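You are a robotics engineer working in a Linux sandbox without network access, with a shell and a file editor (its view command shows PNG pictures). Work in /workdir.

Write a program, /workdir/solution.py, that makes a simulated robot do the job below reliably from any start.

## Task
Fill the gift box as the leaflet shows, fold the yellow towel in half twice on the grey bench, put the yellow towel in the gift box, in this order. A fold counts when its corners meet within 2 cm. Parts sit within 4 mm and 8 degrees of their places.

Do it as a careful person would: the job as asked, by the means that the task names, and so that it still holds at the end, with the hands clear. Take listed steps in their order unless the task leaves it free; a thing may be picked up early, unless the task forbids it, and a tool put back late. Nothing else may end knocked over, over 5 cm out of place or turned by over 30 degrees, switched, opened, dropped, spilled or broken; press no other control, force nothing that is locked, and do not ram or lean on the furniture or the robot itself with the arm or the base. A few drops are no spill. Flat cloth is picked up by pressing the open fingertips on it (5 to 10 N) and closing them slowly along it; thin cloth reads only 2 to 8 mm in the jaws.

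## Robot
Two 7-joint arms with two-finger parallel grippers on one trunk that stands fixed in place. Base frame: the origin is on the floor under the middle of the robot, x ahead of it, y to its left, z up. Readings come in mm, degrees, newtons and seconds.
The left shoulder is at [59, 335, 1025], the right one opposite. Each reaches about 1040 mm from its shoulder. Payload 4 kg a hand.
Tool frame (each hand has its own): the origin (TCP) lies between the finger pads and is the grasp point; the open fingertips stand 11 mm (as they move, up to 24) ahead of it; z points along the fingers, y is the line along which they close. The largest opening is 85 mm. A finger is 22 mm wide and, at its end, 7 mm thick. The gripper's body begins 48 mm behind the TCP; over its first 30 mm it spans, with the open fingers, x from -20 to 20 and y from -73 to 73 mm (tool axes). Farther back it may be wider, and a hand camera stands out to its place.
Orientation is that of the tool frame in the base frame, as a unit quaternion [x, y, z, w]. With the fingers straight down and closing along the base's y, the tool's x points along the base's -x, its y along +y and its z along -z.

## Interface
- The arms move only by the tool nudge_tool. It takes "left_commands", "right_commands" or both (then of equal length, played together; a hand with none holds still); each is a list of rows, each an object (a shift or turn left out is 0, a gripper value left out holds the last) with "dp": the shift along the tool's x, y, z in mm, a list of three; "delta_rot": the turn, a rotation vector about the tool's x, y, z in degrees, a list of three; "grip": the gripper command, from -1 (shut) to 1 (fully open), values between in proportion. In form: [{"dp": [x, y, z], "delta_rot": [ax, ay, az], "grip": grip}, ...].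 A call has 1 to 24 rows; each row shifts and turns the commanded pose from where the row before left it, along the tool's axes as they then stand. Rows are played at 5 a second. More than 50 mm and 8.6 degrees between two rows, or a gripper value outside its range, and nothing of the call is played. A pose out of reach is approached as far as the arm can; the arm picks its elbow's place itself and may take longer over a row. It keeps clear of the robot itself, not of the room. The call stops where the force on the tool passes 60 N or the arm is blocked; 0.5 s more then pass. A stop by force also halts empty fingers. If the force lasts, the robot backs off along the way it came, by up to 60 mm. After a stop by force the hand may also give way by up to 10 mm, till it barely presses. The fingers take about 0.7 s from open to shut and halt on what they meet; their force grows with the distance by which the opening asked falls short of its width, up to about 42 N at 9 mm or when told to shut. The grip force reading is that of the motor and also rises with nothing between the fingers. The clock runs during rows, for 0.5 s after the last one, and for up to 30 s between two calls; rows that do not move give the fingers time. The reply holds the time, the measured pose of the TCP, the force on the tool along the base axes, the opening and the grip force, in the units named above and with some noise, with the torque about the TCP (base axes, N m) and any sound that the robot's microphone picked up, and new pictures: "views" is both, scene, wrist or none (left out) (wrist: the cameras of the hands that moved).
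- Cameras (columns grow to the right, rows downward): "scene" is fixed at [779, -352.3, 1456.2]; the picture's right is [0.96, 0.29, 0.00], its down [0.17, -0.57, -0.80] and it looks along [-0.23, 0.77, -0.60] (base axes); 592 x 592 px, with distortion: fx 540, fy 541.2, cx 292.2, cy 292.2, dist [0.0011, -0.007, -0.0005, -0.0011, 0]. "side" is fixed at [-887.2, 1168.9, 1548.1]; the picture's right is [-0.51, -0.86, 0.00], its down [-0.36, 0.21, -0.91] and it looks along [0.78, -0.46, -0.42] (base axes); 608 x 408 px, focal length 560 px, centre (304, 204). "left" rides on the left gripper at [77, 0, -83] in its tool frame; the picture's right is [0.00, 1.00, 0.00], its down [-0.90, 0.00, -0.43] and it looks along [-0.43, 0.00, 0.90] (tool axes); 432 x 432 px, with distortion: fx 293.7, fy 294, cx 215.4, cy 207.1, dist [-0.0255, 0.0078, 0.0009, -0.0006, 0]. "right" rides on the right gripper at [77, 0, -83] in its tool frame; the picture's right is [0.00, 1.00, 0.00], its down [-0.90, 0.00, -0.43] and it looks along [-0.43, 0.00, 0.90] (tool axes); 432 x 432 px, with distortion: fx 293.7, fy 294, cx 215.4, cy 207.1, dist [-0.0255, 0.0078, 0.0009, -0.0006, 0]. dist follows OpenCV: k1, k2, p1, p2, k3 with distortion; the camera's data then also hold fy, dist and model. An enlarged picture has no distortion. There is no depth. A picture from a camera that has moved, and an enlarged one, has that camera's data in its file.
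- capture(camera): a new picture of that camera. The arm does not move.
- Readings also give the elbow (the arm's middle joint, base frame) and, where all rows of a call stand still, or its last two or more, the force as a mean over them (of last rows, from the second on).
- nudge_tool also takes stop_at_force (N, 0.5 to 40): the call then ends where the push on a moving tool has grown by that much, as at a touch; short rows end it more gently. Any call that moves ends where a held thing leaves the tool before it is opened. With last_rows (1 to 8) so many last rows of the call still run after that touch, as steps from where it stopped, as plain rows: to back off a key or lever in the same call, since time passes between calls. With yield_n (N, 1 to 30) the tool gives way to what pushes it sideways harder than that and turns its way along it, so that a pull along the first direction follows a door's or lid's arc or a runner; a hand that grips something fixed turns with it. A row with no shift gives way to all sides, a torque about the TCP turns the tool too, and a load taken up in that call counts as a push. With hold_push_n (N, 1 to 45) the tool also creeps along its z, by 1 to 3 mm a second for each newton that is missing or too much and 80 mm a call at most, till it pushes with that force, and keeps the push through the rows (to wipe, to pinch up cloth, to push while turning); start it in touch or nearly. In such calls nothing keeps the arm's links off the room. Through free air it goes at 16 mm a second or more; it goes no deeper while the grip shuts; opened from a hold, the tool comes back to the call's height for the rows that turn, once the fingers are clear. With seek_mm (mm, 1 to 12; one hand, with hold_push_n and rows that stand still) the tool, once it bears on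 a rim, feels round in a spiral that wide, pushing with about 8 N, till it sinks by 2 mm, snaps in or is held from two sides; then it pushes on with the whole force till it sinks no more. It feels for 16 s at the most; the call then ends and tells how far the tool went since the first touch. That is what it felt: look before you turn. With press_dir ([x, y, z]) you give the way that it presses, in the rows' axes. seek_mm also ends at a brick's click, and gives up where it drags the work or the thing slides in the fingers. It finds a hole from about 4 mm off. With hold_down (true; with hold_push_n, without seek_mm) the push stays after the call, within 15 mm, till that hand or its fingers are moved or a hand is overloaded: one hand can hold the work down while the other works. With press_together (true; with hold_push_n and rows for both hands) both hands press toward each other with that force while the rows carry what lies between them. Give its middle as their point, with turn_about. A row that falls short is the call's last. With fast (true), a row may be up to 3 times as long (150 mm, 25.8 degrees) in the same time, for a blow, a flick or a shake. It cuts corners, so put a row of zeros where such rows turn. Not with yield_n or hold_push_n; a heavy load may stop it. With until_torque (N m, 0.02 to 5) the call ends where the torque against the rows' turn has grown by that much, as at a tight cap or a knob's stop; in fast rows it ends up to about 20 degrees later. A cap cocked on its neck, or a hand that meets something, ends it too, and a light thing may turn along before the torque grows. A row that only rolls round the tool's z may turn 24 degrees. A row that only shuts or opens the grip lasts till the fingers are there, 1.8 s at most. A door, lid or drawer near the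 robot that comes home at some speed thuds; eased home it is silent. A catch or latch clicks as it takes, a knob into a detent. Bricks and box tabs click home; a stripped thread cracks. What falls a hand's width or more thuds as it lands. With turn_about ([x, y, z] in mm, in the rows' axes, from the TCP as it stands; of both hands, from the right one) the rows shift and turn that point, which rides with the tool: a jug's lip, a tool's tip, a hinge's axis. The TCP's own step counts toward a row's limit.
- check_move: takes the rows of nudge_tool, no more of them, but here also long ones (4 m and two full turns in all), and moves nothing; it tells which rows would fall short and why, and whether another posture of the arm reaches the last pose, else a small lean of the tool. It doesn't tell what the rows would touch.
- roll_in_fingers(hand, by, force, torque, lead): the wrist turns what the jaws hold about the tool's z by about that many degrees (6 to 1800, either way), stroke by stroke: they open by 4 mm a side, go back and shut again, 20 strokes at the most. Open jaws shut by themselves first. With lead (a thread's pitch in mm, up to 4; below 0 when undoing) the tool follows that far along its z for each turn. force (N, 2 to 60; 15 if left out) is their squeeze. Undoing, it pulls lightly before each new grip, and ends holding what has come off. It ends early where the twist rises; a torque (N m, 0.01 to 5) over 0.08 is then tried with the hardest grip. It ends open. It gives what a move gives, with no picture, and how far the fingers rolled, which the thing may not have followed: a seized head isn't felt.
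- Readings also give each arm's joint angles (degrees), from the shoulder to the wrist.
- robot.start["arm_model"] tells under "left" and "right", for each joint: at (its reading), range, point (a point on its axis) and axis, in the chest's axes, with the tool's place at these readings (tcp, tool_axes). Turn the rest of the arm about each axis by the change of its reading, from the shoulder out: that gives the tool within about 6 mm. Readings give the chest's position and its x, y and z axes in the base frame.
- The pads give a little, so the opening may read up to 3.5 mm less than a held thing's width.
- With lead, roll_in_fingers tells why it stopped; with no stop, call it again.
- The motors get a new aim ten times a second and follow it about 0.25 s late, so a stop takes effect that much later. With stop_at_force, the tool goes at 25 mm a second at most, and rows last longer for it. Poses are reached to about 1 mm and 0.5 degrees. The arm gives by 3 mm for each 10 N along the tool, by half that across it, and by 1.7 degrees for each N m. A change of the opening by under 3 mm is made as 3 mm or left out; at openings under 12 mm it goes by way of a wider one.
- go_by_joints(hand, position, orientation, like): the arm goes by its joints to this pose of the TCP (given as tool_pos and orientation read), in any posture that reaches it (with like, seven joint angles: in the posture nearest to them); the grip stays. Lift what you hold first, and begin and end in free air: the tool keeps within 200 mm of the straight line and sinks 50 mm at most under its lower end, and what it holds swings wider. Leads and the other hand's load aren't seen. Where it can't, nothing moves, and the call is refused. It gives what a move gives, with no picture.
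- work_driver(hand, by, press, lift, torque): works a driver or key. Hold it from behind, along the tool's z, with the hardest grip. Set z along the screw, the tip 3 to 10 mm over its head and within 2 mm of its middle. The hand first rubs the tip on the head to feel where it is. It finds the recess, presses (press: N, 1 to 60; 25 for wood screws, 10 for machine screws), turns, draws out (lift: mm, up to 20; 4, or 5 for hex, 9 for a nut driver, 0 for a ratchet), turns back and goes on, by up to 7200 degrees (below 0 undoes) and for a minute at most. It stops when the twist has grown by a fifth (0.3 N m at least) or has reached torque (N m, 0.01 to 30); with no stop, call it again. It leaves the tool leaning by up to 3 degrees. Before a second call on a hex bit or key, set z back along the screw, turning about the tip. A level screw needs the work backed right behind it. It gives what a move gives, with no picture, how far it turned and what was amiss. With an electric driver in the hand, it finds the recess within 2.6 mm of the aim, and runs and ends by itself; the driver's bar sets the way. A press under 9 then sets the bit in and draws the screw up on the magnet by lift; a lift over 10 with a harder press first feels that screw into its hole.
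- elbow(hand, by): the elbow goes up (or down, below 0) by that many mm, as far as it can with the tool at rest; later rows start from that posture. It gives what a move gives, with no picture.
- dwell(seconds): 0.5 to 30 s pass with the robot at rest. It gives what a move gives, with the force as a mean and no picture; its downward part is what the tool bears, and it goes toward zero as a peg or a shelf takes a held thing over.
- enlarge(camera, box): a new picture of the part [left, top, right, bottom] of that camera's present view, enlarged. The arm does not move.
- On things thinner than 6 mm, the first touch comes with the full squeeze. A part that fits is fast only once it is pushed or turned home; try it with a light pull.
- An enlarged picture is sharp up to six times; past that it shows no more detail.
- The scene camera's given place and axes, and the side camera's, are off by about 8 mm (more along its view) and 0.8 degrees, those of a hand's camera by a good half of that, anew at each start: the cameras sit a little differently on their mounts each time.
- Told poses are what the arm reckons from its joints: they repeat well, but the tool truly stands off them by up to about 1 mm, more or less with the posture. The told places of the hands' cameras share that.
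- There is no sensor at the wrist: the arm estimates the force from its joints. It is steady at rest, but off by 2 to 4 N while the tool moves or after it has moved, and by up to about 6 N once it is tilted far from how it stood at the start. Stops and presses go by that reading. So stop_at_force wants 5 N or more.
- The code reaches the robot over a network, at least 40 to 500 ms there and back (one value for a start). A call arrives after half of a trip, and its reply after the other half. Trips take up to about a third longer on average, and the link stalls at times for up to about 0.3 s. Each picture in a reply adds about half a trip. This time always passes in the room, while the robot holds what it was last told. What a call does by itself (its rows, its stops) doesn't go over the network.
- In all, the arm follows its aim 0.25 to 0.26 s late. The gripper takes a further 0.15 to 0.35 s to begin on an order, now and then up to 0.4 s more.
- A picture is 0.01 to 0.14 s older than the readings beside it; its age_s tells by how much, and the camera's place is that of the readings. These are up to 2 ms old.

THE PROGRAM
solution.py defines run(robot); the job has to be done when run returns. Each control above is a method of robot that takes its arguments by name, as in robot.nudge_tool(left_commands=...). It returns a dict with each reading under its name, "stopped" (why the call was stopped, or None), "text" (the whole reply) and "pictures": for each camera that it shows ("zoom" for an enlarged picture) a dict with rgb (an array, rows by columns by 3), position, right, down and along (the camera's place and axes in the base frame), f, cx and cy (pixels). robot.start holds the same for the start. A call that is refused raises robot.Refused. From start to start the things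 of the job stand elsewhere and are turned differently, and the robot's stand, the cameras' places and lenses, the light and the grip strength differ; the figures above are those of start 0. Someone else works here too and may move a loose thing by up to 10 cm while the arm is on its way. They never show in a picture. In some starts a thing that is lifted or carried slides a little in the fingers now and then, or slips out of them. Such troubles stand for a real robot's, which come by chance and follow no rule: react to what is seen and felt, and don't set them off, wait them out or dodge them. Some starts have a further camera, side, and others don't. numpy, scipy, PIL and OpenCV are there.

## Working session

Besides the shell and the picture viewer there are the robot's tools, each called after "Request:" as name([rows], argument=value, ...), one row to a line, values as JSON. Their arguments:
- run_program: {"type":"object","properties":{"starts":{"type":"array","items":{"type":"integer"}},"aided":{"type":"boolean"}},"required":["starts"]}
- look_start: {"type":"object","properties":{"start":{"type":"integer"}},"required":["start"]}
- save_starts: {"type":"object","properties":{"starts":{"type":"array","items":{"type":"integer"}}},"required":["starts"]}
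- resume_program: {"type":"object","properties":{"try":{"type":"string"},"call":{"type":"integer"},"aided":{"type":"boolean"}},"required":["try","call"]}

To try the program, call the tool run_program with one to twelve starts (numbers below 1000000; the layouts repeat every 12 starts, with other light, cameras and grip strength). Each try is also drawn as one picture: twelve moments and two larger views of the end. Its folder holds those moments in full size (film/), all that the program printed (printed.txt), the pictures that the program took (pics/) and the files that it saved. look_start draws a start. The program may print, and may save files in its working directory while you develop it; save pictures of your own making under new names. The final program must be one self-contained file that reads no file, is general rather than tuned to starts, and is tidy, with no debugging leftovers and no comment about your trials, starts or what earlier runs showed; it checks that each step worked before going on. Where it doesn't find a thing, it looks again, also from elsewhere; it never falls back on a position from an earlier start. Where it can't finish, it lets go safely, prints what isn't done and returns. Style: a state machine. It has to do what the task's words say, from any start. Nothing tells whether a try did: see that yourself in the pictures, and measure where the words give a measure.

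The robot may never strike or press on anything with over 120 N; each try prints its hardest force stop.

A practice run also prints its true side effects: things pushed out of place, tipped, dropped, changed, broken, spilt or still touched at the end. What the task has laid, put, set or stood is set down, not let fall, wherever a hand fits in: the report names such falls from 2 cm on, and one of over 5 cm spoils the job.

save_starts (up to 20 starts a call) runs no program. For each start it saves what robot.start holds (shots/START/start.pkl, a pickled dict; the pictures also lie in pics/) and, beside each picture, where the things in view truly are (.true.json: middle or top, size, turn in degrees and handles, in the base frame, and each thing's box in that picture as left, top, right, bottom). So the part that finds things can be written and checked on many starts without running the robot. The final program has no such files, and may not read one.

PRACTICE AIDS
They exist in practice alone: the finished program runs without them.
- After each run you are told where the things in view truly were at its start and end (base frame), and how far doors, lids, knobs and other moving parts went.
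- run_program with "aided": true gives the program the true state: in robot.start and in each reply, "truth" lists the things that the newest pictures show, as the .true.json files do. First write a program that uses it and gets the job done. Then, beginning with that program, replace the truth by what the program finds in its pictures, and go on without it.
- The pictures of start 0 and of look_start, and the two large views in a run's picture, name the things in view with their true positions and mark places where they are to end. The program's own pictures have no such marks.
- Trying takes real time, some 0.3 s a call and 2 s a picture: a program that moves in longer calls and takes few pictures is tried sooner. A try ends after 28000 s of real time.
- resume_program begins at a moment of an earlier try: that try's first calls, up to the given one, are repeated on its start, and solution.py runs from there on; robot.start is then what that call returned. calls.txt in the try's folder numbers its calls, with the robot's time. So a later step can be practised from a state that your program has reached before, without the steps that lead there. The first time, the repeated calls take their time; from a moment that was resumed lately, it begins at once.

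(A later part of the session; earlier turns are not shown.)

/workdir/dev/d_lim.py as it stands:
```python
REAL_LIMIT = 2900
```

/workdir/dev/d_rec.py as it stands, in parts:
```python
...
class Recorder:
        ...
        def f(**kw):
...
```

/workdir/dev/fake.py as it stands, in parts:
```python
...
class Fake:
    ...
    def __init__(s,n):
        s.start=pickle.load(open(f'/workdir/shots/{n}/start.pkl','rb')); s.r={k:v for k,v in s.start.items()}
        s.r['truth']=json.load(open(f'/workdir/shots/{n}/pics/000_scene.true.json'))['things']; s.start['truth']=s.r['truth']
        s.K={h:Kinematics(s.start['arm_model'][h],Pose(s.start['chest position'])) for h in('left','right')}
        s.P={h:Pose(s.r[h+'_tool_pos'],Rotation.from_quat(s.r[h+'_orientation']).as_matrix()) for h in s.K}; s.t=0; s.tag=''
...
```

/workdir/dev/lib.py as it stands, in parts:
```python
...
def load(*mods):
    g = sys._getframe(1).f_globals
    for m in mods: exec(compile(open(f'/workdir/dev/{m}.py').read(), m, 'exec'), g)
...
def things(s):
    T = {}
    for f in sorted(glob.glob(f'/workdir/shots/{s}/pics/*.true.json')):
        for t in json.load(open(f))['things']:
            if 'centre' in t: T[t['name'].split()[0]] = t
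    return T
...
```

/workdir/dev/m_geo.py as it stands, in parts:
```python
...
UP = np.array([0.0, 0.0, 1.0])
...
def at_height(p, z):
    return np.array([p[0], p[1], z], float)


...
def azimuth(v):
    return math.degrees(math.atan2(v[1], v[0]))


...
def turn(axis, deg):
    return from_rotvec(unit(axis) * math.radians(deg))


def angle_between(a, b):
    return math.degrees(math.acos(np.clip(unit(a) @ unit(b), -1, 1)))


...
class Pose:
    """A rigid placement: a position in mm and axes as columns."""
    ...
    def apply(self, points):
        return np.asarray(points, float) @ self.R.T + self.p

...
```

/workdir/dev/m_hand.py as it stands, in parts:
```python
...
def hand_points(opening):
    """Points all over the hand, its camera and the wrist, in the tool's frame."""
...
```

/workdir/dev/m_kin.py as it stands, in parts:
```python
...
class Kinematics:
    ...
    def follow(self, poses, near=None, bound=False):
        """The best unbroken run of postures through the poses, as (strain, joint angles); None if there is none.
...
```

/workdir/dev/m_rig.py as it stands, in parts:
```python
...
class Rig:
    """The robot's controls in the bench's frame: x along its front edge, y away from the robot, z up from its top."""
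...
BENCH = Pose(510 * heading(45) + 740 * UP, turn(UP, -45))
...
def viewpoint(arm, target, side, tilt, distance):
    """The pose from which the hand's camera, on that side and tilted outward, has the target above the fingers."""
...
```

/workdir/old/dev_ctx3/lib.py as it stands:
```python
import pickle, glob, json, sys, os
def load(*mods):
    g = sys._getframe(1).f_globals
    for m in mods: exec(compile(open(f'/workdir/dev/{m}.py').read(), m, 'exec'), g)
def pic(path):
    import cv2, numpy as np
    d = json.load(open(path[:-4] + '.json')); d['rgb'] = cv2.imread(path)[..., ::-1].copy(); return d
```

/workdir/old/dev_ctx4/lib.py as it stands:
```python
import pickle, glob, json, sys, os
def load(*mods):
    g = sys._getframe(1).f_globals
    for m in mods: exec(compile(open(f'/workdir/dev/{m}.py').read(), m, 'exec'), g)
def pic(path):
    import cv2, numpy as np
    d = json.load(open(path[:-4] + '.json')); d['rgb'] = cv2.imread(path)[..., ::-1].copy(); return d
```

```bash
cd /workdir/dev; cat > t_rc.py <<'E'
from lib import *
load('m_geo','m_kin','m_rig','d_exp','m_col','m_out','m_box','m_part','m_hand','m_plan','m_pack','m_cloth')
def note(*a): pass
class R: pass
for n in range(12):
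    r=R(); r.start=pickle.load(open(f'/workdir/shots/{n}/start.pkl','rb')); rig=Rig(r,BENCH); T=things(n); t=T['gift']
    box=Pose(at_height(rig.base.apply(t['centre']),0),turn(UP,t['yaw']+45)); ins=box.apply([-92,0,34]); arm=rig.right; o=azimuth(ins-arm.kin.shoulder); out=''
    for side,tilt in ((90,-35),(90,20),(0,-25),(-90,20),(-90,-35)):
        try:
            p=viewpoint(arm,ins,o+side,tilt,380); f=arm.kin.follow([p]); H=p.apply(hand_points(85))
            out+=f" {p.p.round().astype(int).tolist()} ln{angle_between(p.R[:,2],-UP):.0f} z{H[:,2].min():.0f} y{H[:,1].max():.0f} {'J7=%d'%f[1][0][6] if f else 'NONE'} |".replace(', ',',')
        except Trouble: out+=' X'
    print(n,ins.round()[:2],out)
E
python3 t_rc.py
```

```text
0 [321. 104.]  [448,-13,258] ln43 z222 y43 J7=131 | [188,17,268] ln29 z236 y76 J7=61 | [316,16,303] ln25 z288 y76 J7=0 | [443,2,268] ln29 z236 y59 J7=-61 | [182,2,258] ln43 z222 y62 J7=-131 |
1 [332. 175.]  [456,27,241] ln47 z200 y77 J7=138 | [196,57,252] ln36 z215 y109 J7=55 | [325,69,296] ln29 z281 y121 J7=0 | [452,41,252] ln36 z215 y91 J7=-55 | [191,44,241] ln47 z200 y96 J7=-138 |
2 [425. 173.]  [532,7,236] ln48 z194 y55 J7=142 | [278,71,252] ln36 z215 y125 J7=56 | [407,69,296] ln29 z281 y122 J7=0 | [530,28,252] ln36 z215 y76 J7=-56 | [270,51,236] ln48 z194 y104 J7=-142 |
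3 [342. 112.]  [465,-16,254] ln44 z217 y38 J7=134 | [206,20,264] ln31 z231 y78 J7=58 | [335,24,303] ln25 z288 y85 J7=0 | [461,-1,264] ln31 z231 y54 J7=-58 | [200,6,254] ln44 z217 y64 J7=-134 |
4 [298. 109.]  [428,-12,254] ln44 z217 y43 J7=135 | [167,10,264] ln31 z231 y67 J7=58 | [295,21,303] ln25 z288 y81 J7=0 | [423,3,264] ln31 z231 y59 J7=-58 | [162,-4,254] ln44 z217 y52 J7=-135 |
5 [468. 222.]  [564,32,219] ln53 z174 y78 J7=147 | [312,103,238] ln41 z197 y152 J7=51 | [441,92,283] ln35 z268 y134 J7=0 | [563,51,238] ln41 z197 y97 J7=-51 | [304,86,219] ln53 z174 y133 J7=-147 |
6 [319. 169.]  [445,23,241] ln47 z200 y73 J7=139 | [185,50,252] ln36 z215 y101 J7=54 | [313,63,296] ln29 z281 y115 J7=0 | [440,37,252] ln36 z215 y87 J7=-54 | [179,36,241] ln47 z200 y88 J7=-139 |
7 [388. 114.]  [503,-20,254] ln44 z217 y31 J7=133 | [247,30,264] ln31 z231 y89 J7=59 | [376,27,303] ln25 z288 y88 J7=0 | [500,-5,264] ln31 z231 y48 J7=-59 | [240,16,254] ln44 z217 y76 J7=-133 |
8 [256. 206.]  [392,55,230] ln50 z188 y104 J7=143 | [131,70,248] ln37 z209 y119 J7=54 | [258,91,292] ln31 z277 y138 J7=0 | [387,75,248] ln37 z209 y125 J7=-54 | [126,49,230] ln50 z188 y98 J7=-143 |
9 [459. 159.]  [560,-5,241] ln47 z200 y43 J7=138 | [307,62,252] ln36 z215 y117 J7=55 | [437,55,296] ln29 z281 y109 J7=0 | [558,9,252] ln36 z215 y58 J7=-55 | [300,50,241] ln47 z200 y106 J7=-138 |
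10 [402. 139.]  [514,-11,245] ln46 z206 y38 J7=138 | [258,41,256] ln34 z220 y97 J7=55 | [387,43,299] ln27 z285 y101 J7=0 | [511,3,256] ln34 z220 y52 J7=-55 | [251,28,245] ln46 z206 y84 J7=-138 |
11 [308. 226.]  [436,62,225] ln51 z181 y110 J7=145 | [175,83,238] ln41 z197 y132 J7=48 | [304,102,288] ln33 z273 y146 J7=0 | [431,74,238] ln41 z197 y122 J7=-48 | [170,71,225] ln51 z181 y119 J7=-145 |
```

```bash
cd /workdir; dev/mj d_lim.py
```

```text
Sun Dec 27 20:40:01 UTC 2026
```

Request:
run_program(starts=[24,26,28,29,32,33], aided=true)

```text
start 24: the program ran to its end; ended at 1557 s after 997 calls; force stops 0; side effects: none; picture: runs/036_start24/film.png
truly, at the start (base frame, mm): gift box middle [738.0, 257.0, 758.0], turned 33.0 degrees; orange souvenir cup middle [350.0, 728.0, 780.0], turned -128.0 degrees; green sticker roll middle [271.0, 662.0, 772.0], turned -164.0 degrees; purple pin box middle [140.0, 599.0, 755.0], turned -57.0 degrees; pink bead box middle [412.0, 661.0, 770.0], turned -128.0 degrees; red face paint stick middle [474.0, 711.0, 749.0], turned 45.0 degrees; blue face paint stick middle [225.0, 592.0, 784.0], turned 169.0 degrees; black face paint stick middle [307.0, 552.0, 775.0], turned -155.0 degrees; teal face paint stick middle [289.0, 747.0, 784.0], turned -62.0 degrees; yellow towel middle [533.0, 498.0, 769.0], its own corners [[469.0, 410.0, 744.0], [542.0, 488.0, 742.0], [575.0, 604.0, 756.0], [504.0, 439.0, 800.0]], 16% lying open; grey bench top [912.0, 361.0, 740.0], turned -45.0 degrees; gift box top [779.0, 284.0, 744.0], turned 33.0 degrees; keepsake board middle [308.0, 689.0, 751.0], turned -45.0 degrees
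truly, at the end (base frame, mm): gift box middle [738.0, 257.0, 758.0], turned 33.0 degrees; orange souvenir cup middle [695.0, 109.0, 785.0], turned -176.0 degrees; green sticker roll middle [658.0, 167.0, 777.0], turned 166.0 degrees; purple pin box middle [140.0, 599.0, 755.0], turned -57.0 degrees; pink bead box middle [412.0, 661.0, 770.0], turned -128.0 degrees; red face paint stick middle [474.0, 711.0, 749.0], turned 45.0 degrees; blue face paint stick middle [225.0, 592.0, 784.0], turned 169.0 degrees; black face paint stick middle [307.0, 552.0, 775.0], turned -155.0 degrees; teal face paint stick middle [289.0, 747.0, 784.0], turned -62.0 degrees; yellow towel middle [533.0, 498.0, 769.0], its own corners [[469.0, 410.0, 744.0], [542.0, 488.0, 742.0], [575.0, 604.0, 756.0], [504.0, 439.0, 800.0]], 16% lying open; grey bench top [912.0, 361.0, 740.0], turned -45.0 degrees; gift box top [779.0, 284.0, 744.0], turned 33.0 degrees; keepsake board middle [308.0, 689.0, 751.0], turned -45.0 degrees
Stopped. Not done: the bead box is not in its place; the pin box is not in its place; the blue face paint stick is not in its place; the red face paint stick is not in its place; the teal face paint stick is not in its place; the black face paint stick is not in its place; the towel is not folded twice; the towel is not in the box. Last setback: the bead box is not where it was.

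start 26: the program ran to its end; ended at 639 s after 415 calls; force stops 0; side effects: none; picture: runs/036_start26/film.png
truly, at the start (base frame, mm): gift box middle [726.0, 254.0, 758.0], turned 129.0 degrees; orange souvenir cup middle [340.0, 811.0, 780.0], turned -152.0 degrees; green sticker roll middle [185.0, 694.0, 772.0], turned 125.0 degrees; purple pin box middle [248.0, 555.0, 769.0], turned 113.0 degrees; pink bead box middle [271.0, 752.0, 779.0], turned -45.0 degrees; red face paint stick middle [354.0, 644.0, 749.0], turned 43.0 degrees; blue face paint stick middle [132.0, 625.0, 775.0], turned -73.0 degrees; black face paint stick middle [427.0, 757.0, 775.0], turned -8.0 degrees; teal face paint stick middle [285.0, 607.0, 775.0], turned 165.0 degrees; yellow towel middle [484.0, 528.0, 771.0], its own corners [[417.0, 439.0, 744.0], [492.0, 521.0, 742.0], [531.0, 625.0, 753.0], [457.0, 489.0, 812.0]], 17% lying open; grey bench top [877.0, 396.0, 740.0], turned -45.0 degrees; gift box top [695.0, 292.0, 744.0], turned 129.0 degrees; keepsake board middle [272.0, 704.0, 751.0], turned -45.0 degrees
truly, at the end (base frame, mm): gift box middle [726.0, 254.0, 758.0], turned 129.0 degrees; orange souvenir cup middle [877.0, 227.0, 785.0], turned 60.0 degrees; green sticker roll middle [824.0, 184.0, 777.0], turned -174.0 degrees; purple pin box middle [772.0, 140.0, 779.0], turned 129.0 degrees; pink bead box middle [721.0, 99.0, 784.0], turned -51.0 degrees; red face paint stick middle [843.0, 269.0, 789.0], turned 65.0 degrees; blue face paint stick middle [792.0, 227.0, 789.0], turned 74.0 degrees; black face paint stick middle [740.0, 185.0, 789.0], turned -168.0 degrees; teal face paint stick middle [688.0, 142.0, 789.0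], turned 94.0 degrees; yellow towel middle [711.0, 284.0, 760.0], its own corners [[593.0, 266.0, 758.0], [586.0, 277.0, 753.0], [589.0, 276.0, 747.0], [625.0, 255.0, 747.0]], 25% lying open; grey bench top [877.0, 396.0, 740.0], turned -45.0 degrees; gift box top [695.0, 292.0, 744.0], turned 129.0 degrees
Done: the parts are in their places, and the towel lies folded twice in the box.

start 28: the program ran to its end; ended at 953 s after 556 calls; force stops 0; side effects: rally towel is still touched; picture: runs/036_start28/film.png
truly, at the start (base frame, mm): gift box middle [690.0, 309.0, 758.0], turned 63.0 degrees; orange souvenir cup middle [318.0, 799.0, 780.0], turned -45.0 degrees; green sticker roll middle [223.0, 704.0, 772.0], turned -45.0 degrees; purple pin box middle [136.0, 590.0, 760.0], turned 75.0 degrees; pink bead box middle [247.0, 764.0, 779.0], turned -54.0 degrees; red face paint stick middle [335.0, 738.0, 784.0], turned 172.0 degrees; blue face paint stick middle [193.0, 564.0, 775.0], turned -151.0 degrees; black face paint stick middle [321.0, 867.0, 775.0], turned 73.0 degrees; teal face paint stick middle [276.0, 564.0, 749.0], turned -138.0 degrees; yellow towel middle [493.0, 473.0, 771.0], its own corners [[428.0, 383.0, 743.0], [502.0, 464.0, 743.0], [536.0, 571.0, 750.0], [463.0, 427.0, 811.0]], 17% lying open; grey bench top [877.0, 396.0, 740.0], turned -45.0 degrees; gift box top [712.0, 352.0, 744.0], turned 63.0 degrees; keepsake board middle [272.0, 704.0, 751.0], turned -45.0 degrees
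truly, at the end (base frame, mm): gift box middle [687.0, 309.0, 758.0], turned 63.0 degrees; orange souvenir cup middle [724.0, 160.0, 785.0], turned 140.0 degrees; green sticker roll middle [664.0, 190.0, 777.0], turned -70.0 degrees; purple pin box middle [602.0, 222.0, 779.0], turned 63.0 degrees; pink bead box middle [544.0, 250.0, 784.0], turned -117.0 degrees; red face paint stick middle [749.0, 210.0, 789.0], turned -1.0 degrees; blue face paint stick middle [689.0, 239.0, 789.0], turned 142.0 degrees; black face paint stick middle [628.0, 269.0, 789.0], turned -9.0 degrees; teal face paint stick middle [569.0, 300.0, 789.0], turned -138.0 degrees; yellow towel middle [461.0, 607.0, 760.0], its own corners [[593.0, 446.0, 809.0], [527.0, 716.0, 743.0], [321.0, 730.0, 752.0], [406.0, 437.0, 746.0]], 46% lying open; grey bench top [877.0, 396.0, 740.0], turned -45.0 degrees; gift box top [709.0, 353.0, 744.0], turned 63.0 degrees; keepsake board middle [272.0, 704.0, 751.0], turned -45.0 degrees; leaflet middle [720.0, 724.0, 873.0], turned -47.0 degrees
time up

start 29: the program ran to its end; ended at 1738 s after 971 calls; force stops 0; side effects: none; picture: runs/036_start29/film.png
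truly, at the start (base frame, mm): gift box middle [774.0, 241.0, 758.0], turned 144.0 degrees; orange souvenir cup middle [335.0, 862.0, 760.0], turned 52.0 degrees; green sticker roll middle [252.0, 726.0, 772.0], turned -12.0 degrees; purple pin box middle [291.0, 532.0, 765.0], turned 38.0 degrees; pink bead box middle [393.0, 779.0, 779.0], turned 42.0 degrees; red face paint stick middle [262.0, 569.0, 784.0], turned 147.0 degrees; blue face paint stick middle [204.0, 655.0, 784.0], turned -140.0 degrees; black face paint stick middle [310.0, 677.0, 784.0], turned -172.0 degrees; teal face paint stick middle [282.0, 649.0, 784.0], turned 12.0 degrees; yellow towel middle [596.0, 437.0, 770.0], its own corners [[531.0, 349.0, 744.0], [603.0, 428.0, 742.0], [640.0, 538.0, 753.0], [564.0, 382.0, 802.0]], 17% lying open; grey bench top [912.0, 361.0, 740.0], turned -45.0 degrees; gift box top [735.0, 270.0, 744.0], turned 144.0 degrees; keepsake board middle [320.0, 703.0, 751.0], turned -49.0 degrees
truly, at the end (base frame, mm): gift box middle [774.0, 241.0, 758.0], turned 144.0 degrees; orange souvenir cup middle [927.0, 252.0, 785.0], turned -31.0 degrees; green sticker roll middle [887.0, 197.0, 777.0], turned 42.0 degrees; purple pin box middle [846.0, 141.0, 779.0], turned 143.0 degrees; pink bead box middle [809.0, 90.0, 784.0], turned -36.0 degrees; red face paint stick middle [883.0, 285.0, 789.0], turned 175.0 degrees; blue face paint stick middle [844.0, 231.0, 789.0], turned 13.0 degrees; black face paint stick middle [310.0, 677.0, 784.0], turned -172.0 degrees; teal face paint stick middle [764.0, 123.0, 789.0], turned 78.0 degrees; yellow towel middle [596.0, 437.0, 770.0], its own corners [[531.0, 349.0, 744.0], [603.0, 428.0, 742.0], [640.0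, 538.0, 753.0], [564.0, 382.0, 802.0]], 17% lying open; grey bench top [912.0, 361.0, 740.0], turned -45.0 degrees; gift box top [734.0, 270.0, 744.0], turned 144.0 degrees; leaflet middle [823.0, 635.0, 873.0], turned -38.0 degrees
truly, parts that move: teal mailer left inner wall turns from 90 (shut) to 0 (open) degrees: 0 at the start, 0 to 0 on the way, 0 at the end; teal mailer front wall turns from 90 (shut) to 0 (open) degrees: 0 at the start, 0 to 0 on the way, 0 at the end
time up

start 32: the program ran to its end; ended at 990 s after 542 calls; force stops 0; side effects: none; picture: runs/036_start32/film.png
truly, at the start (base frame, mm): gift box middle [751.0, 259.0, 758.0], turned -46.0 degrees; orange souvenir cup middle [234.0, 788.0, 780.0], turned 53.0 degrees; green sticker roll middle [223.0, 612.0, 767.0], turned -132.0 degrees; purple pin box middle [62.0, 738.0, 755.0], turned 28.0 degrees; pink bead box middle [412.0, 775.0, 750.0], turned -128.0 degrees; red face paint stick middle [292.0, 803.0, 784.0], turned -46.0 degrees; blue face paint stick middle [151.0, 659.0, 784.0], turned -165.0 degrees; black face paint stick middle [273.0, 844.0, 784.0], turned 166.0 degrees; teal face paint stick middle [165.0, 761.0, 784.0], turned 3.0 degrees; yellow towel middle [505.0, 584.0, 770.0], its own corners [[443.0, 493.0, 743.0], [511.0, 575.0, 742.0], [542.0, 687.0, 759.0], [481.0, 528.0, 803.0]], 17% lying open; grey bench top [841.0, 431.0, 740.0], turned -45.0 degrees; gift box top [785.0, 223.0, 744.0], turned -46.0 degrees; keepsake board middle [232.0, 744.0, 751.0], turned -45.0 degrees
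truly, at the end (base frame, mm): gift box middle [751.0, 259.0, 758.0], turned -46.0 degrees; orange souvenir cup middle [598.0, 274.0, 785.0], turned -8.0 degrees; green sticker roll middle [648.0, 321.0, 777.0], turned -119.0 degrees; purple pin box middle [697.0, 369.0, 779.0], turned -46.0 degrees; pink bead box middle [744.0, 414.0, 784.0], turned -47.0 degrees; red face paint stick middle [636.0, 234.0, 789.0], turned -130.0 degrees; blue face paint stick middle [684.0, 281.0, 789.0], turned 113.0 degrees; black face paint stick middle [733.0, 327.0, 789.0], turned 100.0 degrees; teal face paint stick middle [782.0, 375.0, 789.0], turned 161.0 degrees; yellow towel middle [795.0, 206.0, 757.0], its own corners [[675.0, 192.0, 766.0], [670.0, 203.0, 759.0], [680.0, 215.0, 751.0], [688.0, 208.0, 747.0]], 26% lying open; grey bench top [841.0, 431.0, 740.0], turned -45.0 degrees; gift box top [785.0, 224.0, 744.0], turned -46.0 degrees
truly, parts that move: teal mailer front wall turns from 90 (shut) to 0 (open) degrees: 0 at the start, 0 to 0 on the way, 0 at the end; teal mailer right front ear turns from 90 (shut) to 0 (open) degrees: -0 at the start, -0 to -0 on the way, -0 at the end
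Done: the parts are in their places, and the towel lies folded twice in the box.

start 33: the program ran to its end; ended at 1053 s after 528 calls; force stops 0; side effects: none; picture: runs/036_start33/film.png
truly, at the start (base frame, mm): gift box middle [772.0, 237.0, 758.0], turned 106.0 degrees; orange souvenir cup middle [342.0, 820.0, 760.0], turned 36.0 degrees; green sticker roll middle [325.0, 662.0, 772.0], turned -30.0 degrees; purple pin box middle [260.0, 511.0, 760.0], turned 68.0 degrees; pink bead box middle [186.0, 641.0, 750.0], turned 77.0 degrees; red face paint stick middle [322.0, 498.0, 775.0], turned -33.0 degrees; blue face paint stick middle [445.0, 617.0, 775.0], turned -22.0 degrees; black face paint stick middle [476.0, 648.0, 775.0], turned 98.0 degrees; teal face paint stick middle [441.0, 729.0, 784.0], turned 140.0 degrees; yellow towel middle [574.0, 446.0, 762.0], its own corners [[506.0, 364.0, 743.0], [589.0, 430.0, 743.0], [626.0, 549.0, 743.0], [438.0, 376.0, 743.0]], 28% lying open; grey bench top [948.0, 325.0, 740.0], turned -45.0 degrees; gift box top [758.0, 284.0, 744.0], turned 106.0 degrees; keepsake board middle [359.0, 660.0, 751.0], turned -45.0 degrees
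truly, at the end (base frame, mm): gift box middle [770.0, 237.0, 758.0], turned 106.0 degrees; orange souvenir cup middle [898.0, 152.0, 785.0], turned 179.0 degrees; green sticker roll middle [833.0, 134.0, 777.0], turned 40.0 degrees; purple pin box middle [766.0, 115.0, 779.0], turned -74.0 degrees; pink bead box middle [703.0, 98.0, 784.0], turned -74.0 degrees; red face paint stick middle [884.0, 206.0, 789.0], turned -156.0 degrees; blue face paint stick middle [820.0, 187.0, 789.0], turned -66.0 degrees; black face paint stick middle [755.0, 169.0, 789.0], turned 167.0 degrees; teal face paint stick middle [691.0, 150.0, 789.0], turned 64.0 degrees; yellow towel middle [760.0, 273.0, 759.0], its own corners [[668.0, 319.0, 747.0], [655.0, 320.0, 752.0], [647.0, 319.0, 758.0], [649.0, 312.0, 770.0]], 26% lying open; grey bench top [948.0, 325.0, 740.0], turned -45.0 degrees; gift box top [757.0, 285.0, 744.0], turned 106.0 degrees
Done: the parts are in their places, and the towel lies folded twice in the box.
```

```bash
cd /workdir/dev; ./lg 036 'TROUBLE\|RCAL\|CALIB\|real\|REFUSED\|LANE' 200 | awk '{k=$0; sub(/^\[[^]]*\] /,"",k); if (k==p) {c++} else {if(c) print "   ... x" c; c=0; print}; p=k}'
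```

```text
== runs/036_start24
[19 32] CALIB [0.85,0.77,0.92,0.82,0.85] [340.7,194.3,0.5] 77.7 [4.1,-4,-7.8] [1.6,-4.7,3.3]
[37 61.4] RCAL [0.99,0.95,1,0.91,0.91] [340.7,193.5,-0.3] 77.7 [-0.2,0.5,-1.6] [1.7,2,-1.3]
[86 120.3] TROUBLE take the sticker roll is not where it was
[156 231.1] TROUBLE take the bead box is not where it was
   ... x35
[997 1556.7] real 2561
== runs/036_start26
[19 31.4] CALIB [0.98,0.97,1,0.64,0.99] [333.3,182.6,-0] 174.3 [1.3,-4.6,5.9] [-3.4,0.6,2.3]
[37 58.8] RCAL [0.95,0.91,0.95,0.78,0.98] [333.5,182.7,-0.3] 174.4 [3.1,0.3,5.8] [0.2,2.3,0]
[215 300.5] REFUSED go_by_joints it found no way there; nothing moved
[283 398.8] LANE -10 [-238.8,175.9]
[414 639.3] real 1605.2
== runs/036_start28
[19 31.2] CALIB [0.93,0.92,0.99,0.87,0.99] [271.4,196.8,-0.5] 107.8 [-2.8,-0.6,-0.1] [-6.7,-5.8,3.6]
[37 58.9] RCAL [1,0.96,1,0.95,0.99] [269.4,196.7,-0.1] 108 [0.5,-0.4,2.4] [-1.3,3.7,6.4]
[324 442.1] LANE -61.1 [-237.6,103.9]
[384 576.3] TROUBLE fold_once the towel's lower half does not lie flat
[556 953.4] real 2907.3
== runs/036_start29
[22 41.8] CALIB [0.79,0.58,0.76,0.58,0.72] [377.6,208.5,-0.8] -171.4 [-1.2,2.5,-6.7] [-3.9,2.3,-3.4]
[40 76.7] RCAL [0.95,0.96,1,0.9,0.98] [377.3,206.6,-0.9] -171.4 [1.2,-4.2,-4.8] [-0.8,1.5,-0.5]
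[171 288.2] TROUBLE put_in the souvenir cup does not go into its pocket
[227 379.7] TROUBLE aim_again the souvenir cup does not go into its pocket
[239 405.7] TROUBLE take the souvenir cup is not where it was
[296 516.5] REFUSED go_by_joints it found no way there; nothing moved
   ... x2
[297 519.9] TROUBLE put_in the left arm finds no way to the place
[534 950] TROUBLE choose the black face paint stick was not found
[665 1189.5] TROUBLE look_again the black face paint stick was not found
   ... x2
[968 1736.2] real 2901.2
== runs/036_start32
[19 33.6] CALIB [0.96,0.85,0.95,0.86,0.96] [347.5,204.7,-0] -1 [1.7,-1.3,3.5] [1,2.7,3.4]
[37 65.3] RCAL [0.97,0.82,1,0.92,0.88] [348.4,204.6,0.6] -1.4 [-2.5,1,3.3] [-0.7,-1.2,2.1]
[135 216.2] REFUSED go_by_joints it found no way there; nothing moved
[336 545.1] LANE 0.2 [-295.9,200.2]
[367 619] TROUBLE spread a move was cut short (stopped in row 3 (right hand): the arm was blocked (hand on the other arm); the commanded pose is now the measured one)
[541 989.1] real 2595.3
== runs/036_start33
[19 36.2] CALIB [0.99,0.97,1,0.67,0.99] [376.9,201.7,0.7] 151 [3.2,-1.5,3.5] [-0.3,2.6,-7.6]
[37 69.1] RCAL [0.94,0.94,0.95,0.78,0.97] [378.2,202.4,-0.2] 151 [0,-6.4,7.1] [-3.5,4,1.2]
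[143 240.4] REFUSED go_by_joints it found no way there; nothing moved
[149 254.1] TROUBLE put_in the box is not where it was
[150 256.2] REFUSED go_by_joints it found no way there; nothing moved
[310 543.3] LANE 6.1 [-143.9,184.1]
[526 1052.1] real 2794.8
```

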